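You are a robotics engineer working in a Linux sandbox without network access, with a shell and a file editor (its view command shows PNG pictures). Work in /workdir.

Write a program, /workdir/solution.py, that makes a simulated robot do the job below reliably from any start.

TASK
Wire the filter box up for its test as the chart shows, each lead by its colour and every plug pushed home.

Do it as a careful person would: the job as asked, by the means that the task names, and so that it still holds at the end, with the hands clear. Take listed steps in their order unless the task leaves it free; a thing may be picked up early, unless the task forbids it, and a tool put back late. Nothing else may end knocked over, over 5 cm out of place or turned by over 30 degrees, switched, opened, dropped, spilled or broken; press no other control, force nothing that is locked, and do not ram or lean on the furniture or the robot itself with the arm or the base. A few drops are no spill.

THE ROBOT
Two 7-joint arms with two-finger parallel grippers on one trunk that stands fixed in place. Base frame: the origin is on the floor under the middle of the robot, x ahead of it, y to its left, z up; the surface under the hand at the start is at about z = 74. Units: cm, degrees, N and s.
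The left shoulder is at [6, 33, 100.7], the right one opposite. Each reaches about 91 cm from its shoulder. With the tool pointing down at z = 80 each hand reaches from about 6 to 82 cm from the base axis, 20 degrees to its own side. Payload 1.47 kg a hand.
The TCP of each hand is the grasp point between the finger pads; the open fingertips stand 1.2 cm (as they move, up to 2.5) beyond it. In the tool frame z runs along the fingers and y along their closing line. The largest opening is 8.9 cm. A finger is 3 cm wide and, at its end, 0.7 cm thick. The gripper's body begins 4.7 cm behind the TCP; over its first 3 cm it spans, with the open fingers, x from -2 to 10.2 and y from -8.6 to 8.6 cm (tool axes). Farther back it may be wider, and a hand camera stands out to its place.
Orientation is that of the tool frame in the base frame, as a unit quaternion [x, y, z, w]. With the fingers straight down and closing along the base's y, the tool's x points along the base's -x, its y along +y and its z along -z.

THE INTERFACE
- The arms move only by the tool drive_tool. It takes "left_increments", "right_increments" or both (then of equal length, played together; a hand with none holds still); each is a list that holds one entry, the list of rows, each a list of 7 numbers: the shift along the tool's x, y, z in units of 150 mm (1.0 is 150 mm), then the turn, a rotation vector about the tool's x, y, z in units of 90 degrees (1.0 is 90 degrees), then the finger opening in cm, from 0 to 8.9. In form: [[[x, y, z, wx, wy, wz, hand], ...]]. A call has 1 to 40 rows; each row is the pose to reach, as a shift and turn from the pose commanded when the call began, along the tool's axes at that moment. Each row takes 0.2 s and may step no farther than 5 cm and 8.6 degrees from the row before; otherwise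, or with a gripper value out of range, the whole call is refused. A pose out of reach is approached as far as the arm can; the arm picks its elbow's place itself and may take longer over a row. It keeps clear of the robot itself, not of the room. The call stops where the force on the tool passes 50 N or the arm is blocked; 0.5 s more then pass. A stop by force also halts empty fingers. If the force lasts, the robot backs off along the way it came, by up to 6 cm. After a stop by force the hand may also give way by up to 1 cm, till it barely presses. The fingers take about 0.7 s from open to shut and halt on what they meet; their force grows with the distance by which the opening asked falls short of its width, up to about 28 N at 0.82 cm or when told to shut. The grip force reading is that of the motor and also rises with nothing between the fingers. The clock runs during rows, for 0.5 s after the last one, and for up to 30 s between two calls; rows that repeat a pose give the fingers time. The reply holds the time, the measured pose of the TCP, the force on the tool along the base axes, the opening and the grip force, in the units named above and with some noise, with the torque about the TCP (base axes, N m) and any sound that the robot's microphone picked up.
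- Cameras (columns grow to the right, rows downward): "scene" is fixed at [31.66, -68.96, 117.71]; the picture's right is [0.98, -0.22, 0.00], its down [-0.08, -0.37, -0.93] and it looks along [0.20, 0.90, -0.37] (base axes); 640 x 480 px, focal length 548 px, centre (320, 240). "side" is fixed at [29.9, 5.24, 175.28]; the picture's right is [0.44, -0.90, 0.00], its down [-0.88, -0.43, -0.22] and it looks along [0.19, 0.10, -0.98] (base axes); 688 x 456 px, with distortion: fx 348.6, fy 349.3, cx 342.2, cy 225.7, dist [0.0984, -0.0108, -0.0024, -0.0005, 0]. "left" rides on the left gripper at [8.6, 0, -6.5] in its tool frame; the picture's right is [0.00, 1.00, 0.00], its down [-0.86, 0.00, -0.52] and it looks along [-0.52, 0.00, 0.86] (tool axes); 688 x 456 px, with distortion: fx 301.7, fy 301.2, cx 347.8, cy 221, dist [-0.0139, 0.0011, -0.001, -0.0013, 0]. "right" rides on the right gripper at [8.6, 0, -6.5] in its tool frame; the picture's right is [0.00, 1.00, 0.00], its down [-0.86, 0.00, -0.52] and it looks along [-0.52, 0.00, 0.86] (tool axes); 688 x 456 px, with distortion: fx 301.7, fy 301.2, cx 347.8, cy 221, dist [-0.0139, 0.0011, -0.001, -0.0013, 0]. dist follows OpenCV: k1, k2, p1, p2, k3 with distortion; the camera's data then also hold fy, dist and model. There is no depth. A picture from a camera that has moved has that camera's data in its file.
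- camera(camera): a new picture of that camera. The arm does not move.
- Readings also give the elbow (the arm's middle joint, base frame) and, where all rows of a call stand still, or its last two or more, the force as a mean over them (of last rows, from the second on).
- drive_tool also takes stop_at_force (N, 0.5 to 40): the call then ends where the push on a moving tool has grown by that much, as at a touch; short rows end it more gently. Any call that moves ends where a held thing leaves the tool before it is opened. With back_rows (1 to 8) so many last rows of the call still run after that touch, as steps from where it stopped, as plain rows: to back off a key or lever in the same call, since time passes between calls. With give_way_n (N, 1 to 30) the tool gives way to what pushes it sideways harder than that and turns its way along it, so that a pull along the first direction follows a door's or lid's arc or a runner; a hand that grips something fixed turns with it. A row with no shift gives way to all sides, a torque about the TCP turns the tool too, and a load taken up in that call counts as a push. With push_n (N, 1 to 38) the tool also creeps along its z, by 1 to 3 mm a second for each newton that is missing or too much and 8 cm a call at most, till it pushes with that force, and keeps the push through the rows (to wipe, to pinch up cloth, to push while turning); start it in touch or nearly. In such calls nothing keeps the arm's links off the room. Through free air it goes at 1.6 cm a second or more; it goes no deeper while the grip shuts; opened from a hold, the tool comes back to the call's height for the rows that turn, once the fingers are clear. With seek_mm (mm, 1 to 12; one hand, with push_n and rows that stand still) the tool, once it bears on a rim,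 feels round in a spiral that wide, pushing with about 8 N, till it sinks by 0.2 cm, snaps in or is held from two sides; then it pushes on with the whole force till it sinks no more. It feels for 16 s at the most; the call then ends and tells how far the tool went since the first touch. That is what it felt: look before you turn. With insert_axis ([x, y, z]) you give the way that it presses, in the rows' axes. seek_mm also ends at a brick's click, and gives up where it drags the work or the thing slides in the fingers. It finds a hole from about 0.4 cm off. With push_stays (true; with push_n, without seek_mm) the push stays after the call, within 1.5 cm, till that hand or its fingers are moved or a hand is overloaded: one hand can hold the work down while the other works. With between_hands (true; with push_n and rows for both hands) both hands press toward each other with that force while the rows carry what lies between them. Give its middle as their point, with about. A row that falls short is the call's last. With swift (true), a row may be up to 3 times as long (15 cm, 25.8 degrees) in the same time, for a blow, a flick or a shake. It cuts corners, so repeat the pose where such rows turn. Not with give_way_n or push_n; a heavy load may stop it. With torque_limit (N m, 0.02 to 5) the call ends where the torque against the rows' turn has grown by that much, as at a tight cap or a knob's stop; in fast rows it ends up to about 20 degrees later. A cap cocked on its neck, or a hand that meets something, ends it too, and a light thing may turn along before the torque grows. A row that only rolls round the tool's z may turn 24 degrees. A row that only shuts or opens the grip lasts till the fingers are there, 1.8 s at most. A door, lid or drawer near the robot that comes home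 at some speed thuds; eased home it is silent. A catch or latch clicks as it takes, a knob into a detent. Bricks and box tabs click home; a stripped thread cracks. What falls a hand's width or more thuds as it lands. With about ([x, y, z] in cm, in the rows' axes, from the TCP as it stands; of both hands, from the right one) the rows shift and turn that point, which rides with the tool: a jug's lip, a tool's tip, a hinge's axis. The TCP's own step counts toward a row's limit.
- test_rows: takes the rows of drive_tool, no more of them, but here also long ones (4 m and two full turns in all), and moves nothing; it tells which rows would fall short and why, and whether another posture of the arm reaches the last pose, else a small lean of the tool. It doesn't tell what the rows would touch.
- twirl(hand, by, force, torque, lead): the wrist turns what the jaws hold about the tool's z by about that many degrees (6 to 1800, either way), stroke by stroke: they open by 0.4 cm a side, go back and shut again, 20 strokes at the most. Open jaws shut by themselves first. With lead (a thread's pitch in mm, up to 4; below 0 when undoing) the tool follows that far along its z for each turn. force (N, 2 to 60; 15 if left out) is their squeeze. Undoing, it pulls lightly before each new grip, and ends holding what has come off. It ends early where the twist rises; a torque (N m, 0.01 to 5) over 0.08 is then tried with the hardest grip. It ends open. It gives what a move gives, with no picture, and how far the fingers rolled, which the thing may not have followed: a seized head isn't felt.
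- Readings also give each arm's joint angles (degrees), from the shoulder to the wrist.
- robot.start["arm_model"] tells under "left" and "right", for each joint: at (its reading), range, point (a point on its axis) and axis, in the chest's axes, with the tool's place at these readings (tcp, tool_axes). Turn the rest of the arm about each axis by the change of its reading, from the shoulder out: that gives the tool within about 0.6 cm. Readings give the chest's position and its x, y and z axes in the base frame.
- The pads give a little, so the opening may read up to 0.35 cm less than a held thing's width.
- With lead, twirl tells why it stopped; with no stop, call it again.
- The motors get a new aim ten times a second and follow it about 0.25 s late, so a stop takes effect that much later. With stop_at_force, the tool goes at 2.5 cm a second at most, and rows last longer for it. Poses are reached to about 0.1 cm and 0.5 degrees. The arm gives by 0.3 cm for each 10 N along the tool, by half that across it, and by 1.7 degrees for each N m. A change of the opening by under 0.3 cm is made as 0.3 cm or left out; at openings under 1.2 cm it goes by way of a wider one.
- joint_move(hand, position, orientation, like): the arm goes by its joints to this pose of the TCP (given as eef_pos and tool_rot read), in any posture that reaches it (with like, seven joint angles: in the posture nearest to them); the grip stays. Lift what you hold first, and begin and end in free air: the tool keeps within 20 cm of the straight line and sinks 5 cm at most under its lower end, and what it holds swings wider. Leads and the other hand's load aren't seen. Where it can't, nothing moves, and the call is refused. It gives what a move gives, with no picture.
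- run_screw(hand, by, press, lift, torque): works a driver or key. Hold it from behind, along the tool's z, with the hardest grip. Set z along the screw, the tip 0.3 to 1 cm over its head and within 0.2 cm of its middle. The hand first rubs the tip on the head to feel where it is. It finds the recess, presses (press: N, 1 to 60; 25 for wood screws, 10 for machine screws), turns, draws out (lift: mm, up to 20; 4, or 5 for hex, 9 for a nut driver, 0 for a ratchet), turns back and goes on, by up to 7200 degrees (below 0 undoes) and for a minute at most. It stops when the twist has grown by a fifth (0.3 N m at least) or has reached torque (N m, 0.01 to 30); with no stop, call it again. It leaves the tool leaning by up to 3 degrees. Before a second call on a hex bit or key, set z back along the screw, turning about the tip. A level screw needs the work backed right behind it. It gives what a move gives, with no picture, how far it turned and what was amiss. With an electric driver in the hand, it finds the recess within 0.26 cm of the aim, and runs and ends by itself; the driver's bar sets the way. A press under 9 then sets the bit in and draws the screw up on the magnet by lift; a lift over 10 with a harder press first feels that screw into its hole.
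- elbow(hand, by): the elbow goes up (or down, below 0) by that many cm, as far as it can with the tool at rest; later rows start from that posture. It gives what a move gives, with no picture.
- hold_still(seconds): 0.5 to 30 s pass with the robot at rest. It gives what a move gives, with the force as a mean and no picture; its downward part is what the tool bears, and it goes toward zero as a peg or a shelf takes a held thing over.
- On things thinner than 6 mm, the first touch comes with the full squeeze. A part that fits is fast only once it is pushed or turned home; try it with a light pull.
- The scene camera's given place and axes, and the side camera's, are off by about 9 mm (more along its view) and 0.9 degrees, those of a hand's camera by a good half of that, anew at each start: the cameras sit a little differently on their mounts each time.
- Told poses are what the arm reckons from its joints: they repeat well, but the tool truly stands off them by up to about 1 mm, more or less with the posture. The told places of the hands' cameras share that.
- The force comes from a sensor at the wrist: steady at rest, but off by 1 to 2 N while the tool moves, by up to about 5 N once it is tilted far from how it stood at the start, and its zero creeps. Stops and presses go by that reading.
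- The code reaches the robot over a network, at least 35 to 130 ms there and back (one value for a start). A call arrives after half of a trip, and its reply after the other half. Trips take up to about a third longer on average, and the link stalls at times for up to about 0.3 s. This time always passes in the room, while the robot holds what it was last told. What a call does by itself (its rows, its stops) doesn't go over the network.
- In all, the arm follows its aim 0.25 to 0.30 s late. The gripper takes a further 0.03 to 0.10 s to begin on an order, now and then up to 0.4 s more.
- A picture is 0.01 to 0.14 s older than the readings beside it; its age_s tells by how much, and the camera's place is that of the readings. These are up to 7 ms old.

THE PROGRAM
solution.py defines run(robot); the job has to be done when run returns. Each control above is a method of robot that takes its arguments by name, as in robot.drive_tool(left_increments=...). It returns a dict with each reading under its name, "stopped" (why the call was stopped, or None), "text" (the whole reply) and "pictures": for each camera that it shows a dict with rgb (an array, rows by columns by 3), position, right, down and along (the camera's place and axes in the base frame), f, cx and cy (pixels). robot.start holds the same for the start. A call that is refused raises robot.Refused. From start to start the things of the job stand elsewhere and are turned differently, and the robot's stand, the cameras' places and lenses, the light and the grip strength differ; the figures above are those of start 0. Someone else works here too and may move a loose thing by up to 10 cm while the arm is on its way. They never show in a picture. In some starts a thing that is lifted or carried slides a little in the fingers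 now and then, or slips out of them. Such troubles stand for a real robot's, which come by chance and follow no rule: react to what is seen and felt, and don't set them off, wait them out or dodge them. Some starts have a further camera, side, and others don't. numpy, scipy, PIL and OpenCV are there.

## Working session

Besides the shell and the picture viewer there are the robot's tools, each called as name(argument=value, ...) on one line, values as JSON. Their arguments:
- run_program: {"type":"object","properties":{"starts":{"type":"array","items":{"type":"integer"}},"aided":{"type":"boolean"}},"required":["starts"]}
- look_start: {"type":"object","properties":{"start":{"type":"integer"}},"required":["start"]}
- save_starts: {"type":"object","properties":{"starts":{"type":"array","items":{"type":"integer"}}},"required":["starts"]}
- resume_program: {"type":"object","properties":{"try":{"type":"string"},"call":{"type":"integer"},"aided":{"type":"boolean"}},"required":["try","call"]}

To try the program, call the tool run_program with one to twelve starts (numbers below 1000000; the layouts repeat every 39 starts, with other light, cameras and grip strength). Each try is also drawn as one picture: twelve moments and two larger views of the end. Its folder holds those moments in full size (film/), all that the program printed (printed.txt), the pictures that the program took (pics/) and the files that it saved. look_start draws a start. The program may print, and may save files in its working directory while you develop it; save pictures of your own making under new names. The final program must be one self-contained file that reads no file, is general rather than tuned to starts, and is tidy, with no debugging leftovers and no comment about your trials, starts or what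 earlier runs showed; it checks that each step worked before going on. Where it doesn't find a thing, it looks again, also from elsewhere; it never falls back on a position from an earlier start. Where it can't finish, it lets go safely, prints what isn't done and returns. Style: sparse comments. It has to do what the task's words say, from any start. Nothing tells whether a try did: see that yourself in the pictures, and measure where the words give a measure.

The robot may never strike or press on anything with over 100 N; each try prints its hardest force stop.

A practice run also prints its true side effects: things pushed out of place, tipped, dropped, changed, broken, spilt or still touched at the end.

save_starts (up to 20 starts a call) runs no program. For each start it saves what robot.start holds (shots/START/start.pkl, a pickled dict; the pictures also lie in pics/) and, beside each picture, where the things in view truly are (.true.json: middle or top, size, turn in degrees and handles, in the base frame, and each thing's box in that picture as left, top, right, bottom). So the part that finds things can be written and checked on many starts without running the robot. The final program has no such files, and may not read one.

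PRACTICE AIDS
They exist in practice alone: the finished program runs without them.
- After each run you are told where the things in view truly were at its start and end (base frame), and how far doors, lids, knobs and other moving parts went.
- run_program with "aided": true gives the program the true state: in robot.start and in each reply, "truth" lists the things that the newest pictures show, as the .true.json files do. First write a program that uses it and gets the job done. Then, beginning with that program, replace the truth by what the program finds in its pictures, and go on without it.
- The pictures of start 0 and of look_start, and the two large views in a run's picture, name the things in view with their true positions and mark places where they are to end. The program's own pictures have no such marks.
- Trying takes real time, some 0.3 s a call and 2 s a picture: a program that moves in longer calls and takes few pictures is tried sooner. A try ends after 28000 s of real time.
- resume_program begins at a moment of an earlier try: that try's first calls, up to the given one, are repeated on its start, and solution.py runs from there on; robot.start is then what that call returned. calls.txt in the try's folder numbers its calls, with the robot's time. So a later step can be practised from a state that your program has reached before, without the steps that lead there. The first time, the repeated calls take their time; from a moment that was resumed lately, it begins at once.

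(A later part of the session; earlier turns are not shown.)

```bash
cd /workdir && cat src/f_grip.py
```

```text
# ---------------------------------------------------------------- choosing a grip

# behind: from the plug's face back to the fingertips' middle. A screened grip has a hanging lead in its way;
# with a firm one, the plug can be lifted and pushed home.
Grip = namedtuple('Grip', 'cost pose yaw opening behind screened firm')
GRIP_BEHIND_FACE = 1.9
OPEN = 2.8
RAISED = 1.55


def patch(length, width):
    return grid(np.zeros(3), heading(0), heading(90), length, width, 0.35).reshape(-1, 3)


def closeness(distance, margin):
    return np.clip(1 - distance / margin, 0, 1) ** 2


class Surroundings:
    """What lies round a loose plug, as maps of the distance to it, seen down the slant of the fingers."""
    SIZE, STEP = 26.0, 0.125

    def __init__(self, plug, others, views, bench, hanging, blue_box):
        self.plug, self.bench = plug, bench
        self.centre, self.axes = np.r_[plug.middle[:2], bench], frame(plug.yaw)
        self.slant = UP - np.tan(np.radians(TILT)) * self.axes[:, 0]
        floor = grid(self.centre, self.axes[:, 1], self.axes[:, 0], self.SIZE, self.SIZE, self.STEP)
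        maps = {name: np.zeros(floor.shape[:2], np.uint8) for name in ('own', 'plugs', 'cord', 'leads', 'raised')}
        for name, thing in [('own', plug)] + [('plugs', other) for other in others]:
            for part in (BODY, BOOT, STUB, PIN):
                points = thing.part(part)
                points = points - (points[:, 2:] - bench) * UP - (thing.middle[2] - bench - PLUG_HALF) * (self.slant - UP)
                cv2.fillConvexPoly(maps[name], cv2.convexHull(np.round(8 * self.cells(points)).astype(np.int32)), 1, shift=3)
        lying = [plug] + [other for other in others if other.middle[2] < bench + 2]
        leads = [view.leads(lying, blue_box) for view in views]
        for height in np.arange(0.25, 6.0, 0.27) if views else ():
            points = floor + height * self.slant
            hull = np.fmin.reduce([view.sample(image, points, np.nan) for view, image in zip(views, leads)])
            for colour, layer in zip(HUES, np.moveaxis(hull > 0.4, -1, 0)):
                own = colour == plug.colour
                if height < 2.0 or colour in hanging:
                    maps['cord' if own else 'leads'] |= layer & (height < 1.0 or not own)
                    maps['raised'] |= layer & (height > RAISED + 0.6 * own)
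        self.maps = {name: self.STEP * cv2.distanceTransform(1 - image, cv2.DIST_L2, 5).clip(0, 1e3)
                     for name, image in maps.items()}

    def cells(self, points):
        return ((points - self.centre) @ self.axes)[..., 1::-1] / self.STEP + round(self.SIZE / 2 / self.STEP)

    def gap(self, name, points):
        """The least distance from each row of points to a kind of thing."""
        cells = self.cells(points).astype(np.float32)
        return cv2.remap(self.maps[name], cells[..., 0], cells[..., 1], cv2.INTER_LINEAR,
                         borderMode=cv2.BORDER_REPLICATE).min(1)

    @staticmethod
    def fingertips(tips, yaw, opening):
        side = (opening / 2 + 0.35) * heading(90)
        return tips[:, None] + np.r_[patch(2.8, 0.7) + side, patch(2.8, 0.7) - side] @ frame(yaw).T

    def grips(self, missed):
        """Ways to take the plug, best first; missed are the grips that have failed."""
        behinds, asides = (a.ravel() for a in np.meshgrid(
            [-0.5, 0.0, 0.5, 1.0, 1.4, GRIP_BEHIND_FACE, 2.3, 2.7, 3.3, 3.8, 4.8, 5.5, 6.3], [-0.8, -0.4, -0.2, 0, 0.2, 0.4, 0.8]))
        thin = behinds > 4.2
        covered = self.gap('raised', (self.centre + patch(3.5, 1.4) @ self.axes.T + 1.5 * self.axes[:, 0])[None]) < 0.1
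        grips = []
        for turn, opening in itertools.product((0, -12, 12, -25, 25, -40, 40), (1.5, 2.0, 2.4, OPEN, 3.5, 4.5)):
            yaw = self.plug.yaw + turn
            tips = self.centre + (1.5 - behinds[:, None]) * self.axes[:, 0] + asides[:, None] * heading(yaw + 90)
            fingers = self.fingertips(tips, yaw, opening)
            jaws = tips[:, None] + patch(2.8, opening) @ frame(yaw).T
            own, plugs, raised = (self.gap(name, fingers) for name in ('own', 'plugs', 'raised'))
            under = closeness(np.minimum(self.gap('leads', fingers), self.gap('cord', fingers)), 0.3)
            pinched, straddled, beside = (self.gap(name, jaws) < 0.1 for name in ('plugs', 'raised', 'leads'))
            screened = straddled | (raised < 0.15)
            firm = (behinds > 1.7) & (behinds < 2.8) & ~pinched & ~screened & ~covered
            costs = (4 * closeness(own, 0.45) + 3 * closeness(plugs, 0.45) + 4 * (plugs < 0.03) + 2.5 * pinched
                     + np.where(screened, 1.2, 3 * closeness(raised, 0.45)) + under * np.where(thin, 2, 0.3) + beside * np.where(thin, 2, 0.1)
                     + 1.2 * ~firm + 0.4 * thin + 0.15 * np.abs(behinds - GRIP_BEHIND_FACE) + 0.3 * np.abs(asides)
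                     + abs(turn) / 60 + 0.1 * abs(opening - OPEN))
            for old in missed:
                before = self.fingertips((old.pose.position + FINGER_REACH * old.pose.axes[:, 2])[None], old.yaw, old.opening)
                costs += 2 * np.exp(-np.mean(np.sum((fingers - before)[..., :2] ** 2, -1), 1) / 0.6)
            heights = np.where(thin, 0.52, np.where(beside | (under > 0), 0.87, 0.62))
            heights = np.maximum(heights, self.plug.middle[2] - self.bench - 0.3)
            for k in np.flatnonzero((own > 0.1) & (np.abs(asides) < opening / 2 - 0.5)):
                pose = tip_pose(tips[k] + heights[k] * UP, tool_axes(yaw))
                grips.append(Grip(costs[k], pose, yaw, opening, behinds[k], screened[k], firm[k]))
        return sorted(grips, key=lambda grip: grip.cost)

    def shifts(self, grip, towards):
        """Shifts along the bench that would leave the plug in the open, best first."""
        shifts = np.array([length * heading(way) for length in (3, 4.5, 6, 8) for way in range(0, 360, 20)])
        tip = (grip.pose.position + FINGER_REACH * grip.pose.axes[:, 2]) * [1, 1, 0] + self.bench * UP
        zone = (self.centre + shifts)[:, None] + patch(5.5, 3.5) @ self.axes.T
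        costs = 0.03 * np.linalg.norm(shifts, axis=1) + 0.04 * np.linalg.norm((self.centre + shifts - towards)[:, :2], axis=1)
        for name, weight in (('plugs', 2.0), ('raised', 2.5), ('leads', 0.7)):
            costs += weight * closeness(self.gap(name, zone), 2.5)
        for share in np.linspace(0.2, 1, 5):
            fingers = self.fingertips(tip + share * shifts, grip.yaw, 2 * PLUG_HALF)
            body = (self.centre + share * shifts)[:, None] + patch(3.0, 1.4) @ self.axes.T
            costs += 0.8 * closeness(self.gap('raised', fingers), 0.6)
            costs += 0.3 * closeness(np.minimum(self.gap('plugs', fingers), self.gap('plugs', body)), 0.4)
        return shifts[np.argsort(costs)]

    def open_above(self):
        return self.gap('raised', (self.centre + patch(6.0, 2.4) @ self.axes.T)[None])[0] > 0.3
```

```bash
cd /workdir && cat -n src/g_job.py | sed -n 1,420p
```

```text
     1	# ---------------------------------------------------------------- the job
     2	
     3	WALL_FROM_FILTER = 45.0
     4	HANDS_APART = 28.0
     5	STAND_OFF = 5.0
     6	LEAD_LENGTH = 41.0
     7	ROUNDS = 26
     8	
     9	
    10	def cable_curve(a, b):
    11	    """A likely top view of a lead between two plugs."""
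    12	    t = np.linspace(0, 1, 40)[:, None]
    13	    for handle in np.arange(2.0, 40.0):
    14	        p, q, r, s = a.at(-3.8), a.at(-3.8 - handle), b.at(-3.8 - handle), b.at(-3.8)
    15	        curve = ((1 - t) ** 3 * p + 3 * t * (1 - t) ** 2 * q + 3 * t * t * (1 - t) * r + t ** 3 * s)[:, :2]
    16	        if np.linalg.norm(np.diff(curve, axis=0), axis=1).sum() > LEAD_LENGTH:
    17	            break
    18	    return curve
    19	
    20	
    21	class Job:
    22	    def __init__(self, robot):
    23	        readings = dict(robot.start)
    24	        self.hands = {name: Hand(robot, name, readings) for name in ('left', 'right')}
    25	        self.left, self.right = self.hands['left'], self.hands['right']
    26	        self.left.arm.elbow_room = max(readings['left_elbow'][1], self.left.arm.point[0, 1])
    27	        self.bench = BENCH_GUESS
    28	        self.boxes, self.chart = {}, {}
    29	        self.seated, self.unsure, self.stirred = set(), set(), set()
    30	        self.loose = {colour: [] for colour in HUES}
    31	        self.failures, self.precedence = Counter(), Counter()
    32	        self.missed, self.awkward = [], set()
    33	        self.active = self.right
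    34	
    35	    # ---- where things are
    36	
    37	    @property
    38	    def panel_x(self):
    39	        return np.median([box.front[0] for box in self.boxes.values()])
    40	
    41	    def socket(self, key):
    42	        return self.boxes[key[0]].socket(key[1])
    43	
    44	    def home(self, key):
    45	        return Plug(self.chart[key], self.socket(key), frame(self.boxes[key[0]].yaw))
    46	
    47	    def open_sockets(self, colour=None):
    48	        return [key for key, wanted in self.chart.items() if key not in self.seated and colour in (None, wanted)]
    49	
    50	    def free_labels(self, name):
    51	        return [label for label in KINDS[name].sockets if (name, label) not in self.seated]
    52	
    53	    def overlook(self, y, back=17.0, tilt=3.0):
    54	        return Pose(np.array([self.panel_x - back, y, self.bench + TRAVEL_HEIGHT]), tool_axes(0, tilt))
    55	
    56	    def make_room(self, hand, poses):
    57	        """Move the other hand aside if it is near these poses."""
    58	        other = self.left if hand is self.right else self.right
    59	        nearest = max(other.side * pose.position[1] for pose in [hand.pose, *poses])
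    60	        if other.side * other.pose.position[1] - nearest < HANDS_APART:
    61	            y = other.side * (nearest + HANDS_APART + 6)
    62	            x = other.pose.position[0]
    63	            if self.boxes:
    64	                x = max(self.panel_x - 15, 42)
    65	            if 'filter' in self.boxes:
    66	                y = min(y, self.wall - 15)
    67	            if not any(other.travel(Pose(np.array([x, y, other.high]), tool_axes(other.side * yaw, 5)))
    68	                       for yaw in (10, 30)):
    69	                raise Trouble('the %s hand cannot make room' % other.name)
    70	
    71	    def view_from(self, hand, pose, **options):
    72	        if hand is self.right and 'filter' in self.boxes and pose.position[1] > self.wall - 15 - HANDS_APART + 1:
    73	            return None
    74	        self.make_room(hand, [pose])
    75	        return hand.look() if hand.travel(pose, **options) else None
    76	
    77	    # ---- getting to know the bench
    78	
    79	    def search_boxes(self, view):
    80	        for name in ('scope', 'filter', 'generator', 'supply'):
    81	            if name in self.boxes:
    82	                continue
    83	            if name != 'supply':
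    84	                centre = np.array([view.place[0] + 36, view.place[1], self.bench + SOCKET_HEIGHT])
    85	                box = find_box(view, name, centre, 42, 120, self.boxes.values())
    86	            else:
    87	                box = 'filter' in self.boxes and find_box(view, name, self.boxes['filter'].front + [-3, 18, 0],
    88	                                                          24, 22, self.boxes.values())
    89	            if box:
    90	                self.boxes[name] = box
    91	                note('found', name, box.front.round(1), round(box.yaw))  #D
    92	        if 'filter' in self.boxes:
    93	            self.wall = self.boxes['filter'].front[1] + WALL_FROM_FILTER
    94	            self.left.arm.elbow_room = self.wall - 13.5
    95	
    96	    def find_boxes(self):
    97	        y = min(self.right.pose.position[1], self.left.pose.position[1] - HANDS_APART - 1)
    98	        for x, aside, z, tilt in ((36, 0, 26, 17), (44, 8, 22, 20), (33, -8, 22, 22), (42, 16, 26, 12)):
    99	            pose = Pose(np.array([x, y + aside, self.bench + z]), tool_axes(0, tilt))
   100	            view = self.view_from(self.right, pose, opening=8.9)
   101	            if view:
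   102	                self.search_boxes(view)
   103	            if len(set(self.boxes) - {'supply'}) == 3:
   104	                break
   105	        for back, aside, tilt in ((14, 5, 12), (16, 10, 20), (12, 0, 8), (22, 14, 16)):
   106	            if len(self.boxes) == len(KINDS) or 'filter' not in self.boxes:
   107	                break
   108	            view = self.view_from(self.left, self.overlook(self.boxes['filter'].front[1] + aside, back, tilt), opening=8.9)
   109	            if view:
   110	                self.search_boxes(view)
   111	        if len(self.boxes) < len(KINDS):
   112	            raise Trouble('not found: ' + ', '.join(set(KINDS) - set(self.boxes)))
   113	
   114	    def calibrate_cameras(self):
   115	        views = []
   116	        front = min(box.front[0] for box in self.boxes.values())
   117	        middles = self.boxes['filter'].front[1] + 1, self.boxes['generator'].socket('OUT')[1] + 2
   118	        for hand, middle in zip((self.left, self.right), middles):
   119	            stands = ((0, 10, 0, 13, 22), (0, 20, 0, 13, 13), (32, 20, 0, 13, 12), (-4, 8, -10, 11, 14),
   120	                      (0, 36, 0, 11, 11), (5, 16, 15, 13, 12))
   121	            for k, (yaw, tilt, roll, back, height) in enumerate(stands):
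   122	                pose = Pose(np.array([front - back, middle - hand.side * yaw / 5, self.bench + height]),
   123	                            tool_axes(hand.side * yaw, tilt, hand.side * roll))
   124	                view = self.view_from(hand, pose, opening=8.9, direct=k > 0)
   125	                if view:
   126	                    views.append((hand.name, view))
   127	        mounts = {name: hand.mount for name, hand in self.hands.items()}
   128	        for window in (6.0, 2.5):
   129	            sightings = [(hand, view, name, label, pixel) for hand, view in views for name, box in self.boxes.items()
   130	                         for label, pixel in ring_pixels(view, box, box.kind.sockets, window).items()]
   131	            misses = calibrate(sightings, self.boxes, mounts)
   132	            calibrate([s for s, miss in zip(sightings, misses) if miss < 3], self.boxes, mounts)
   133	        self.bench = self.boxes['filter'].front[2] - SOCKET_HEIGHT
   134	        for name, hand in self.hands.items():
   135	            own = [view for side, view in views if side == name]
   136	            if len({s[1] for s, miss in zip(sightings, misses) if s[0] == name and miss < 2}) < 4:
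   137	                raise Trouble('the %s camera sees too few sockets' % name)
   138	            strip = grid(np.array([front - 10, hand.pose.position[1], self.bench]), heading(90), heading(0), 40, 14, 0.5)
   139	            hand.white = np.median(np.concatenate([view.sample(view.rgb, strip)[view.shows(strip)] for view in own]), 0)
   140	            hand.mount, hand.high = mounts[name], self.bench + TRAVEL_HEIGHT
   141	        supply = self.boxes['supply']
   142	        supply.yaw = np.median([panel_yaw(view, supply, supply.front, 0, 30) for _, view in views[:5]])
   143	        note('cal', len(sightings), np.percentile(misses, [50, 90, 100]).round(2), mounts, self.bench, self.left.white, self.right.white)  #D
   144	        note_boxes(self)  #D
   145	
   146	    def find_chart(self):
   147	        middle = self.boxes['filter'].front[1] - 7
   148	        for hand, back, aside, height, tilt in ((self.right, 14, -2, 38, 40), (self.right, 8, -4, 36, 36),
   149	                                                (self.left, 12, 2, 36, 40), (self.left, 18, -2, 40, 44)):
   150	            pose = Pose(np.array([self.panel_x - back, middle + aside, self.bench + height]), tool_axes(0, tilt))
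   151	            view = self.view_from(hand, pose, opening=8.9)
   152	            self.chart = view and read_chart(view, self.boxes)
   153	            note('chart', self.chart)  #D
   154	            if self.chart:
   155	                return
   156	        self.chart = {}
   157	        raise Trouble('the chart could not be read')
   158	
   159	    def hidden(self, view):
   160	        return view.covered([box.corners(0.3) for box in self.boxes.values()]
   161	                            + [self.home(key).part(BODY * 1.25) for key in self.seated])
   162	
   163	    def note_plugs(self, view, centre, depth, width, least=0.75):
   164	        """Bring the list of loose plugs up to date with an area of a picture."""
   165	        hidden = self.hidden(view)
   166	        centre = np.r_[centre[:2], self.bench + PLUG_HALF]
   167	        for colour in HUES:
   168	            wanted = len(self.open_sockets(colour))
   169	            found = find_plugs(view, colour, centre, depth, width, hidden, least) if wanted else []
   170	            found = [plug for plug in found if self.on_bench(plug.middle)]
   171	            found.sort(key=lambda plug: -plug.match)
   172	            for plug in self.loose[colour]:
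   173	                if any(np.linalg.norm(plug.middle - other.middle) < 2 for other in found):
   174	                    continue
   175	                within = np.all(np.abs(plug.middle - centre)[:2] < [depth / 2, width / 2])
   176	                if within and view.sees(plug.part(BODY), 20):
   177	                    plug = fit_plug([view], plug, (0.5, 0.5, 0, 8, 0))
   178	                if plug.match > 0.55:
   179	                    found.append(plug)
   180	            self.loose[colour] = found[:wanted]
   181	        note_loose(self)  #D
   182	
   183	    def on_bench(self, point):
   184	        return (min(box.distance(point) for box in self.boxes.values()) > 0.5
   185	                and self.boxes['generator'].front[1] - 30 < point[1] < self.wall)
   186	
   187	    def in_sight(self, view, key):
   188	        """Whether a socket, with or without a plug in it, shows well in a picture."""
   189	        points = self.socket(key) + BODY * 1.2 @ frame(self.boxes[key[0]].yaw).T
   190	        return abs(points[0, 1] - view.place[1]) < 24 and view.sees(points)
   191	
   192	    def follow_boxes(self, view):
   193	        """Find again a box that has neither its free sockets nor its plugs where they were."""
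   194	        for name, box in self.boxes.items():
   195	            free = self.free_labels(name)
   196	            expected = [label for label in free if self.in_sight(view, (name, label))]
   197	            if len(ring_pixels(view, box, expected, 2.0)) == len(expected):
   198	                continue
   199	            homes = [self.home(key) for key in self.chart if key[0] == name and self.in_sight(view, key)]
   200	            if any(fit_plug([view], home, (0.8, 0.3, 0.1, 0, 0)).match > 0.65 for home in homes):
   201	                continue
   202	            others = [other for other in self.boxes.values() if other is not box]
   203	            found = find_box(view, name, box.front, 24, box.kind.width + 20, others, free)
   204	            note('lost box', name, expected, found and found.front)  #D
   205	            if found and measure_box(view, found, free) and np.linalg.norm(found.front - box.front) > 1.0:
   206	                box.front, box.yaw = found.front, found.yaw
   207	                note('BOX MOVED')  #D
   208	                note_boxes(self, name)  #D
   209	
   210	    def note_sockets(self, view):
   211	        """Check in a picture which plugs stand in their sockets."""
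   212	        for key in self.chart:
   213	            box, home = self.boxes[key[0]], self.home(key)
   214	            if not self.in_sight(view, key):
   215	                continue
   216	            if key[1] in ring_pixels(view, box, [key[1]], 2.0):
   217	                if key in self.seated:  #D
   218	                    note('GONE', key)  #D
   219	                self.seated.discard(key)
   220	                self.unsure.discard(key)
   221	                continue
   222	            seen = fit_plug([view], home, (0.8, 0.3, 0.1, 0, 0))
   223	            gap, aside, _ = (home.face - seen.face) @ home.axes
   224	            note_socket(key, key in self.seated, seen.match, gap, aside)  #D
   225	            if seen.match > 0.65 and abs(aside) < 0.8 and gap < 2 and (key not in self.seated or gap > 0.7):
   226	                self.seated.discard(key)
   227	                self.unsure.add(key)
   228	
   229	    def take_stock(self, hand, pose, least=0.75):
   230	        view = self.view_from(hand, pose, opening=max(OPEN, hand.opening))
   231	        if view:
   232	            self.follow_boxes(view)
   233	            self.note_sockets(view)
   234	            self.note_plugs(view, np.array([self.panel_x - 17, view.place[1]]), 34, 64, least)
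   235	        return view
   236	
   237	    def survey(self, thorough=False):
   238	        filter_y = self.boxes['filter'].front[1]
   239	        places = [(self.right, -30, 17), (self.left, 4, 17)]
   240	        if thorough:
   241	            places += [(self.left, 18, 22), (self.left, -8, 10), (self.left, -6, 25),
   242	                       (self.right, -20, 10), (self.right, -42, 14), (self.right, -26, 25)]
   243	        for k, (hand, aside, back) in enumerate(places):
   244	            self.take_stock(hand, self.overlook(filter_y + aside, back), 0.75 if k < 2 else 0.62)
   245	            if k and (self.unsure or self.all_found()):
   246	                return
   247	
   248	    def all_found(self):
   249	        return all(len(self.loose[colour]) == len(self.open_sockets(colour)) for colour in HUES)
   250	
   251	    # ---- choosing
   252	
   253	    def study_leads(self):
   254	        """Where leads cross, the upper end goes first, which undoes a twist; linked ends go before the free ones."""
   255	        filter_y = self.boxes['filter'].front[1]
   256	        views = [self.take_stock(hand, self.overlook(filter_y + aside, back, tilt))
   257	                 for hand, aside in ((self.right, -28), (self.left, 2)) for back, tilt in ((21, -18), (17, 3))]
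   258	        if not self.all_found():
   259	            self.survey(thorough=True)
   260	        keys = dict(self.pairs())
   261	        for upper, lower, linked in crossed_ends([view for view in views if view], self.loose, self.bench):
   262	            note('crossed', keys[upper], keys[lower], linked)  #D
   263	            self.precedence[keys[upper], keys[lower]] = 4.0 if linked else 0.4
   264	            for plug in self.loose[upper.colour] + self.loose[lower.colour]:
   265	                if linked and plug not in (upper, lower):
   266	                    self.precedence[keys[lower], keys[plug]] += 1.0
   267	
   268	    def pairs(self):
   269	        """Each loose plug with its socket, such that a lead's ends do not cross."""
   270	        pairs = []
   271	        for colour, plugs in self.loose.items():
   272	            keys = sorted(self.open_sockets(colour), key=lambda key: self.socket(key)[1])
   273	            if len(plugs) == 1 and keys:
   274	                keys = [min(keys, key=lambda key: abs(self.socket(key)[1] - plugs[0].middle[1]))]
   275	            pairs += zip(sorted(plugs, key=lambda plug: plug.at(-6)[1]), keys)
   276	        return pairs
   277	
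   278	    def ranked(self):
   279	        """The pairs, best first: in the order that leaves the fewest cables lying over plugs yet to be taken."""
   280	        pairs = self.pairs()
   281	        covers = {}
   282	        for colour in HUES:
   283	            own = [k for k, (plug, _) in enumerate(pairs) if plug.colour == colour]
   284	            fixed = [self.home(key) for key in self.seated if self.chart[key] == colour]
   285	            for count in range(len(own) + 1):
   286	                for done in itertools.combinations(own, count):
   287	                    ends = fixed + [self.home(pairs[k][1]) if k in done else pairs[k][0] for k in own]
   288	                    risk = np.zeros(len(pairs))
   289	                    if len(ends) == 2 and (fixed or done):
   290	                        curve = cable_curve(*ends)
   291	                        gaps = np.array([np.linalg.norm(curve - plug.middle[:2], axis=1).min() for plug, _ in pairs])
   292	                        risk = np.exp(-(gaps / 3.2) ** 2) * [plug.colour != colour for plug, _ in pairs]
   293	                    covers[colour, done] = risk
   294	        best = {frozenset(range(len(pairs))): 0.0}
   295	
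   296	        def step_cost(done, k):
   297	            early = sum(self.precedence[key, pairs[k][1]] for j, (_, key) in enumerate(pairs) if j not in done)
   298	            return early + sum(covers[colour, tuple(j for j in sorted(done) if pairs[j][0].colour == colour)][k]
   299	                               for colour in HUES)
   300	
   301	        def rest(done):
   302	            if done not in best:
   303	                best[done] = min(step_cost(done, k) + rest(done | {k}) for k in range(len(pairs)) if k not in done)
   304	            return best[done]
   305	
   306	        def total(k):
   307	            plug, key = pairs[k]
   308	            nearness = abs(plug.middle[1] - self.active.pose.position[1]) / 300
   309	            return step_cost(frozenset(), k) + rest(frozenset([k])) + nearness + 0.15 * self.failures[key] ** 3
   310	
   311	        note('rank', [(pairs[k][1], round(step_cost(frozenset(), k), 2), round(total(k), 2)) for k in sorted(range(len(pairs)), key=total)][:3])  #D
   312	        return [pairs[k] for k in sorted(range(len(pairs)), key=total)]
   313	
   314	    def clear_of_boxes(self, pose):
   315	        points = np.r_[block(*pose, (-2, 4, 10.2), (-6.3, 0, 6.3), (-7.7, -4.7)),
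   316	                       block(*pose, (-3.8, 3.8), (-5, 0, 5), (-14, -11, -8)),
   317	                       block(*pose, (-1.5, 1.5), (-2.6, 2.6), (-1, FINGER_REACH))]
   318	        return min(box.distance(points).min() for box in self.boxes.values()) > 0.6
   319	
   320	    def seat_pose(self, key, gap=0.0):
   321	        home = self.home(key)
   322	        return tip_pose(home.at(-GRIP_BEHIND_FACE - gap), tool_axes(home.yaw))
   323	
   324	    def route(self, grip, key=None):
   325	        """The main poses for taking a plug and, given a socket, for leaving it there."""
   326	        poses = [shifted(grip.pose, 8 * UP), grip.pose, shifted(grip.pose, 6 * UP)]
   327	        if key:
   328	            poses += [shifted(self.seat_pose(key, STAND_OFF), 2.5 * UP), self.seat_pose(key, -2),
   329	                      shifted(self.seat_pose(key, 3), 6 * UP), self.overlook(self.socket(key)[1])]
   330	        return poses
   331	
   332	    def choose_hand(self, route):
   333	        options = []
   334	        for hand in self.hands.values():
   335	            across = max(-hand.side * pose.position[1] for pose in route)
   336	            if hand is self.left or across < self.wall - 15 - HANDS_APART:
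   337	                options.append((hand.cost(route) + max(across, 0) / 10 + 0.3 * (hand is not self.active), hand.name))
   338	        note('hands', [(round(c, 1), h) for c, h in options])  #D
   339	        return self.hands[min(options)[1]] if min(options)[0] < 7 else None
   340	
   341	    def surroundings(self, plug, views):
   342	        others = [other for plugs in self.loose.values() for other in plugs if other is not plug]
   343	        return Surroundings(plug, others + [self.home(key) for key in self.seated], views, self.bench,
   344	                            {self.chart[key] for key in self.seated}, self.boxes['filter'])
   345	
   346	    def best_grips(self, around):
   347	        """For each heading of the fingers, the best grip that keeps clear of the boxes."""
   348	        best = {}
   349	        for grip in around.grips(self.missed)[:1500]:
   350	            if grip.yaw not in best and self.clear_of_boxes(grip.pose):
   351	                best[grip.yaw] = grip
   352	        return list(best.values())
   353	
   354	    # ---- taking a plug
   355	
   356	    def inspect(self, hand, plug, route):
   357	        """Look at a plug from just above; returns its surroundings, or None if it is not there."""
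   358	        self.make_room(hand, route)
   359	        if not hand.travel(route[0], route[1:], opening=OPEN):
   360	            return None
   361	        views = [hand.look()]
   362	        self.note_plugs(views[0], plug.middle, 14, 14)
   363	        seen = min(self.loose[plug.colour], key=lambda other: np.linalg.norm(other.middle - plug.middle), default=None)
   364	        note_plug('hover', seen)  #D
   365	        if seen is None or np.linalg.norm(seen.middle - plug.middle) > 2 or abs(wrap(seen.yaw - plug.yaw)) > 20:
   366	            return None
   367	        around = self.surroundings(seen, views)
   368	        if not any(grip.firm and grip.cost < 0.5 for grip in self.best_grips(around)):
   369	            hover = hand.pose
   370	            for aside in (-8, 8):
   371	                place = np.array([min(seen.middle[0] + 3, self.panel_x - 3), seen.middle[1] + aside, self.bench + 19])
   372	                views.append(self.view_from(hand, Pose(place, tool_axes(np.clip(seen.yaw, -15, 15), 0))))
   373	            if not hand.travel(hover, route[1:]):
   374	                return None
   375	            views = [view for view in views if view]
   376	            solid = fit_plug([view for view in views if view.sees(seen.part(BODY))], seen, (1, 1, 1, 10, 15))
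   377	            note_plug('solid', solid)  #D
   378	            if solid.match > 0.7 and len(views) > 1:
   379	                self.loose[plug.colour][self.loose[plug.colour].index(seen)] = seen = solid
   380	            around = self.surroundings(seen, views)
   381	        return around
   382	
   383	    def close_on(self, hand, grip, side=None):
   384	        """Lower the fingers to a grip and shut them; tells whether they hold something."""
   385	        back = -6 * grip.pose.axes[:, 2]
   386	        if grip.screened:
   387	            # Coming shut from the side, the fingers push the lead away; between them it would catch on a pad.
   388	            level = max(self.bench + 2.0 + FINGER_REACH * np.cos(np.radians(TILT)), grip.pose.position[2] + 1)
   389	            hand.move(shifted(raised(side, level), back), opening=0.0)
   390	            hand.move(raised(side, level), raised(grip.pose, level), step=0.45, stop_at_force=6)
   391	            note('part', (hand.pose.position - grip.pose.position).round(2), hand.force)  #D
   392	            hand.stay(2, opening=grip.opening)
   393	        else:
   394	            hand.move(shifted(grip.pose, back), opening=grip.opening)
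   395	        hand.move(grip.pose, step=0.45, stop_at_force=6)
   396	        note('down', (hand.pose.position - grip.pose.position).round(2), hand.force)  #D
   397	        if hand.near(grip.pose, 0.3):
   398	            hand.stay(3, opening=0.0)
   399	            if hand.width > 0.12:
   400	                return True
   401	            hand.stay(2, opening=grip.opening)
   402	        hand.move(shifted(hand.pose, back), step=1.5)
   403	        return False
   404	
   405	    @staticmethod
   406	    def between_fingers(hand, plug, behind):
   407	        """That plug brought into line with the fingers, its face that far ahead of their middle."""
   408	        position, axes = hand.pose
   409	        yaw = np.degrees(np.arctan2(-axes[0, 1], axes[1, 1]))
   410	        face = position + FINGER_REACH * axes[:, 2] + behind * heading(yaw)
   411	        return Plug(plug.colour, np.r_[face[:2], plug.face[2]], frame(yaw, plug.pitch))
   412	
   413	    def sight_grip(self, hand, plug, behind, spread):
   414	        """Where the gripped plug is in the tool's frame, or None if the grip is not one to plug in with."""
   415	        expected = self.between_fingers(hand, plug, behind)
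   416	        seen = fit_plug([hand.look()], expected, spread, held=True)
   417	        held = self.in_tool(hand, seen)
   418	        note_plug('shut w%.2f %s' % (hand.width, held.face.round(2)), seen)  #D
   419	        behind += (seen.face - expected.face) @ expected.axes[:, 0]
   420	        if abs(hand.width - 2 * PLUG_HALF) > 0.2 or seen.match < 0.45 or not (1.6 < behind < 2.9 and -22 < seen.pitch < 9):
```

```bash
cd /workdir && cat -n src/g_job.py | sed -n 420,700p
```

```text
   420	        if abs(hand.width - 2 * PLUG_HALF) > 0.2 or seen.match < 0.45 or not (1.6 < behind < 2.9 and -22 < seen.pitch < 9):
   421	            return None
   422	        if seen.match > 0.75:
   423	            # A gripped plug is midway between the fingers, which shows the camera's remaining error.
   424	            hand.mount = hand.mount - [0.7 * held.face[1], 0, 0, 0, 0, 0]
   425	        return held
   426	
   427	    def open_place(self, around, grip, key, turn):
   428	        """The tool's pose with the plug shifted to an open place on the bench."""
   429	        for shift in around.shifts(grip, self.socket(key) - 11 * heading(0)):
   430	            moved = Plug(around.plug.colour, around.plug.face + shift, frame(around.plug.yaw + turn))
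   431	            pose = Pose(grip.pose.position + shift, frame(turn) @ grip.pose.axes)
   432	            room = min(box.distance(np.array([moved.face, moved.at(-4)])).min() for box in self.boxes.values())
   433	            if room > 2.5 and moved.middle[0] > self.panel_x - 25 and self.clear_of_boxes(pose):
   434	                return pose
   435	        return grip.pose
   436	
   437	    def shift_to(self, hand, around, pose):
   438	        """From under a lead the gripped plug is slid, not lifted."""
   439	        lift = (2.2 if around.open_above() else 0.2) * UP
   440	        start = hand.pose  #D
   441	        hand.move(shifted(hand.pose, lift), shifted(pose, lift), step=0.5, stop_at_force=7)
   442	        note('drag', (hand.pose.position - start.position).round(1), lift[2], hand.force)  #D
   443	        self.lower(hand, pose.position[2])
   444	
   445	    @staticmethod
   446	    def lower(hand, z):
   447	        hand.move(shifted(hand.pose, (z - hand.pose.position[2]) * UP), step=0.45, stop_at_force=5)
   448	
   449	    def regrip(self, hand, colour, behind):
   450	        """Shift the fingers, loosened round a plug on the bench, to a firm grip; returns as sight_grip does."""
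   451	        flat = Plug(colour, (self.bench + PLUG_HALF) * UP, frame(0))
   452	        for _ in range(3):
   453	            hand.stay(2, opening=OPEN)
   454	            view = hand.look()
   455	            guesses = [self.between_fingers(hand, flat, behind + slid) for slid in (0, -1.2, 1.2)]
   456	            seen = max((fit_plug([view], guess, (1.0, 0.5, 0, 15, 0), held=True) for guess in guesses),
   457	                       key=lambda plug: plug.match)
   458	            ahead, aside, _ = (seen.face - guesses[0].face) @ guesses[0].axes
   459	            note_plug('regrip %.1f %.1f' % (behind + ahead, aside), seen)  #D
   460	            yaw = guesses[0].yaw + np.clip(wrap(seen.yaw - guesses[0].yaw), -15, 15)
   461	            pose = tip_pose(seen.at(-GRIP_BEHIND_FACE), tool_axes(yaw))
   462	            if seen.match < 0.6 or abs(aside) > 1.6 or not -1.5 < behind + ahead < 7 or not self.clear_of_boxes(pose):
   463	                return None
   464	            hand.move(pose, step=0.4, stop_at_force=6)
   465	            hand.stay(3, opening=0.0)
   466	            behind = GRIP_BEHIND_FACE + (pose.position - hand.pose.position) @ heading(yaw)
   467	            held = self.sight_grip(hand, flat, behind, (1.0, 0.3, 0, 0, 5))
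   468	            if held:
   469	                return held
   470	        return None
   471	
   472	    @staticmethod
   473	    def in_tool(hand, plug):
   474	        position, axes = hand.pose
   475	        return Plug(plug.colour, (plug.face - position) @ axes, axes.T @ plug.axes, plug.match)
   476	
   477	    @staticmethod
   478	    def in_room(hand, held):
   479	        position, axes = hand.pose
   480	        return Plug(held.colour, position + axes @ held.face, axes @ held.axes, held.match)
   481	
   482	    def check_hold(self, hand, held, view):
   483	        """The plug's place in the fingers as the picture shows it."""
   484	        seen = fit_plug([view], self.in_room(hand, held), (0, 0.3, 0.4, 0, 6), held=True)
   485	        note_plug('held %s' % (self.in_tool(hand, seen).face - held.face).round(2), seen)  #D
   486	        return self.in_tool(hand, seen) if seen.match > 0.4 else held
   487	
   488	    # ---- plugging in
   489	
   490	    def holding_pose(self, held, face, yaw):
   491	        """The tool's pose that puts the held plug's face there, pointing level along yaw."""
   492	        natural = np.degrees(np.arctan2(held.axes[2, 0], -held.axes[0, 0]))
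   493	        axes = tool_axes(yaw, np.clip(natural, TILT - 3, TILT + 17))
   494	        tip = held.at(pin_length(held.colour))
   495	        return Pose(face + pin_length(held.colour) * heading(yaw) - axes @ tip, axes)
   496	
   497	    def carry(self, hand, pose):
   498	        """Take the held plug to a pose, over the seated ones; gives up where its lead pulls or something is met."""
   499	        level = self.bench + SOCKET_HEIGHT + 5
   500	        done = hand.move(raised(hand.pose, level), raised(pose, level), pose, step=1.5, stop_at_force=7)
   501	        note('carry', done, hand.force, hand.width)  #D
   502	        return done and hand.width > PLUG_HALF
   503	
   504	    def sight_socket(self, view, key):
   505	        """Correct a box's place by its socket's hole, seen between the fingers."""
   506	        box, socket = self.boxes[key[0]], self.socket(key)
   507	        holes = find_rings(view, box.kind, socket, box.yaw, 1.3, 1.2, step=0.04, radius=0.48, least=0.75)
   508	        if not holes:
   509	            note('no hole')  #D
   510	            return False
   511	        ahead, aside, _ = (view.hit(holes[0][1], socket[2]) - socket) @ frame(box.yaw)
   512	        note('hole %.2f %.2f score %.2f' % (ahead, aside, holes[0][0]))  #D
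   513	        box.front += aside * heading(box.yaw + 90) + (ahead - np.clip(ahead, -0.15, 0.15)) * heading(box.yaw)
   514	        return True
   515	
   516	    def insert(self, hand, held, key):
   517	        """Carry the held plug to its socket and push it home; tells whether it snapped in."""
   518	        box, label = self.boxes[key[0]], key[1]
   519	
   520	        def before(gap, up=0.0):
   521	            return self.holding_pose(held, box.socket(label) - gap * heading(box.yaw) + up * UP, box.yaw)
   522	
   523	        for attempt in range(4):
   524	            if not hand.near(before(STAND_OFF), 0.6) and not self.carry(hand, before(STAND_OFF)):
   525	                return False
   526	            view = hand.look()
   527	            held = self.check_hold(hand, held, view)
   528	            if self.sight_socket(view, key):
   529	                if self.push(hand, before(0), heading(box.yaw), pin_length(held.colour), attempt):
   530	                    box.front += (self.in_room(hand, held).face - box.socket(label)) * [1, 1, 0]
   531	                    return True
   532	                hand.move(shifted(hand.pose, -3.0 * heading(box.yaw)), step=0.5)
   533	                hand.move(before(STAND_OFF))
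   534	            elif self.carry(hand, before(STAND_OFF, 9)):
   535	                view = hand.look()
   536	                self.follow_boxes(view)
   537	                measure_box(view, box, self.free_labels(box.name))
   538	                note('high look')  #D
   539	                note_boxes(self, box.name)  #D
   540	            if hand.width < PLUG_HALF:
   541	                break
   542	        return False
   543	
   544	    def push(self, hand, seat, ahead, pin, attempt):
   545	        def depth():
   546	            return (hand.pose.position - seat.position) @ ahead + pin
   547	
   548	        def off():  #D
   549	            return ((hand.pose.position - seat.position) @ np.array([ahead, np.cross(UP, ahead), UP]).T).round(2)  #D
   550	
   551	        hand.move(shifted(seat, -(pin + 0.6) * ahead), step=0.5, stop_at_force=8)
   552	        hand.heard, rest = '', hand.force
   553	        free = hand.move(shifted(seat, -(pin - 0.45) * ahead), step=0.12, stop_at_force=5)
   554	        note('mouth', free, round(depth(), 2), off(), (hand.force - rest).round(1))  #D
   555	        if hand.width > PLUG_HALF and (attempt or not free and depth() < 0.3):
   556	            hand.stay(3, push_n=18, seek_mm=6, insert_axis=(ahead @ hand.pose.axes).tolist())
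   557	            note('seek', round(depth(), 2), off(), (hand.force - rest).round(1), hand.heard)  #D
   558	        if hand.width > PLUG_HALF and 'snap' not in hand.heard:
   559	            hand.move(shifted(hand.pose, (pin - depth() + 3.5) * ahead), step=0.15, stop_at_force=24)
   560	            note('push', round(depth(), 2), off(), (hand.force - rest).round(1), hand.heard)  #D
   561	        return 'snap' in hand.heard
   562	
   563	    def put_back(self, hand, pose):
   564	        self.carry(hand, shifted(pose, 2.5 * UP))
   565	        self.lower(hand, pose.position[2])
   566	        note('put back', (hand.pose.position - pose.position).round(2))  #D
   567	
   568	    @staticmethod
   569	    def let_go(hand):
   570	        hand.stay(2, opening=float(np.clip(hand.width + 1.2, OPEN, 8.9)))
   571	        hand.move(shifted(hand.pose, -6.5 * hand.pose.axes[:, 2]), step=2.0)
   572	
   573	    def rise(self, hand):
   574	        """Lift the hand from among the leads; one that has caught on a finger pad is tipped off."""
   575	        for _ in range(2):
   576	            if hand.move(raised(hand.pose, hand.high), step=0.5, stop_at_force=4) or not hand.readings['stopped']:
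   577	                return
   578	            note('caught', hand.pose.position, hand.force)  #D
   579	            slack = raised(shifted(hand.pose, -2 * UP), self.bench + 14)
   580	            self.make_room(hand, [shifted(slack, aside * heading(90)) for aside in (-14, 14)])
   581	            hand.move(slack, *(Pose(slack.position, tool_axes(0, 5, roll)) for roll in (48, -48, 0)),
   582	                      opening=8.9, stop_at_force=10)
   583	
   584	    def press_home(self, key):
   585	        """Grip a plug that stands in its socket and push it as far as it goes."""
   586	        grip = Grip(0, self.seat_pose(key, 0.7), self.boxes[key[0]].yaw, OPEN, GRIP_BEHIND_FACE, False, True)
   587	        route = self.route(grip)
   588	        hand = self.active = self.choose_hand(route) or self.active
   589	        self.make_room(hand, route)
   590	        if not hand.travel(route[0], route[1:], opening=OPEN, direct=hand.near(route[0], 10)):
   591	            return
   592	        home = self.home(key)
   593	        seen = fit_plug([hand.look()], home, (0.8, 0.3, 0.1, 0, 0))
   594	        gap = (home.face - seen.face) @ home.axes[:, 0]
   595	        note_plug('press gap %.2f' % gap, seen)  #D
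   596	        if seen.match < 0.5 or gap > 0.7:
   597	            self.seated.discard(key)
   598	        grip = grip._replace(pose=shifted(self.seat_pose(key, 0.3), (seen.face - home.face) * [1, 1, 0]))
   599	        if seen.match > 0.5 and self.close_on(hand, grip):
   600	            hand.heard, start = '', hand.pose
   601	            if abs(hand.width - 2 * PLUG_HALF) < 0.2:
   602	                hand.move(shifted(start, (gap + 3) * home.axes[:, 0]), step=0.15, stop_at_force=24)
   603	                note('pressed', (hand.pose.position - start.position).round(2), hand.heard, hand.force)  #D
   604	                if 'snap' in hand.heard or gap < 0.35:
   605	                    self.seated.add(key)
   606	            self.let_go(hand)
   607	
   608	    def connect(self, plug, key):
   609	        """One try at a plug: into its socket or, if it lies badly, out into the open."""
   610	        grips = self.best_grips(self.surroundings(plug, []))
   611	        choices = ((self.choose_hand(self.route(grip, goal)), grip, goal) for goal in (key, None) for grip in grips[:4])
   612	        hand, grip, goal = next((choice for choice in choices if choice[0]), (None, None, None))
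   613	        if hand is None:
   614	            return False
   615	        self.active, self.stirred = hand, set(self.seated)
   616	        note('==', key, plug.colour, plug.face.round(1), round(plug.yaw), hand.name, goal)  #D
   617	        around = self.inspect(hand, plug, self.route(grip, goal))
   618	        if around is None:
   619	            return False
   620	        for grip in self.best_grips(around):
   621	            if hand.arm.path_cost(hand.joints[None], [hand.pose, *self.route(grip)])[0] < 6:
   622	                break
   623	        else:
   624	            return False
   625	        note_grip(around, grip)  #D
   626	        place = self.open_place(around, grip, key, 0 if goal else -np.clip(grip.yaw, -35, 35))
   627	        if not self.close_on(hand, grip, place):
   628	            self.missed.append(grip)
   629	            return False
   630	        held = None
   631	        if grip.firm and goal and key not in self.awkward:
   632	            held = self.sight_grip(hand, around.plug, grip.behind, (0, 0.3, 0.3, 0, 5))
   633	        if held is None:
   634	            self.awkward.discard(key)
   635	            self.missed.append(grip)
   636	            self.shift_to(hand, around, place)
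   637	            if goal and 0.12 < hand.width < 2 * PLUG_HALF + 0.3:
   638	                held = self.regrip(hand, plug.colour, grip.behind)
   639	        taken = hand.pose
   640	        if held and self.insert(hand, held, key):
   641	            self.seated.add(key)
   642	            self.loose[plug.colour].remove(around.plug)
   643	        elif held and hand.width > PLUG_HALF:
   644	            self.awkward.add(key)
   645	            self.put_back(hand, taken)
   646	        self.let_go(hand)
   647	        return key in self.seated
   648	
   649	    def wire(self):
   650	        self.study_leads()
   651	        for _ in range(ROUNDS):
   652	            aside = 0
   653	            if self.unsure:
   654	                self.press_home(self.unsure.pop())
   655	            elif self.pairs():
   656	                plug, key = self.ranked()[0]
   657	                if not self.connect(plug, key):
   658	                    self.failures[key] += 1
   659	                    aside = plug.middle[1] + (0, 0, 7, -7)[self.failures[key] % 4] - self.active.pose.position[1]
   660	                    note('NOT YET', key)  #D
   661	                self.rise(self.active)
   662	            elif self.stirred and not self.open_sockets():
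   663	                # Handling the other leads can work a plug loose, so each gets a last push.
   664	                for key in sorted(self.stirred, key=lambda key: self.socket(key)[1]):
   665	                    self.press_home(key)
   666	                self.stirred = set()
   667	                continue
   668	            else:
   669	                self.survey(thorough=bool(self.open_sockets()))
   670	                if not self.open_sockets() and not self.stirred:
   671	                    return
   672	                continue
   673	            self.take_stock(self.active, self.overlook(self.active.pose.position[1] + aside))
   674	
   675	    def withdraw(self):
   676	        for hand in self.hands.values():
   677	            if hand.opening < PLUG_HALF:
   678	                self.lower(hand, self.bench + PLUG_HALF + FINGER_REACH)
   679	                self.let_go(hand)
   680	            hand.move(raised(hand.pose, hand.high))
   681	
   682	
   683	def run(robot):
   684	    job = Job(robot)
   685	    try:
   686	        job.find_boxes()
   687	        job.calibrate_cameras()
   688	        job.find_chart()
   689	        job.wire()
   690	    except (Trouble, robot.Refused) as trouble:
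   691	        print('Stopped:', trouble)
   692	    job.withdraw()
   693	    missing = ['%s %s' % key for key in job.open_sockets()] if job.chart else ['all']
   694	    if missing:
   695	        print('Not plugged in:', ', '.join(missing))
```

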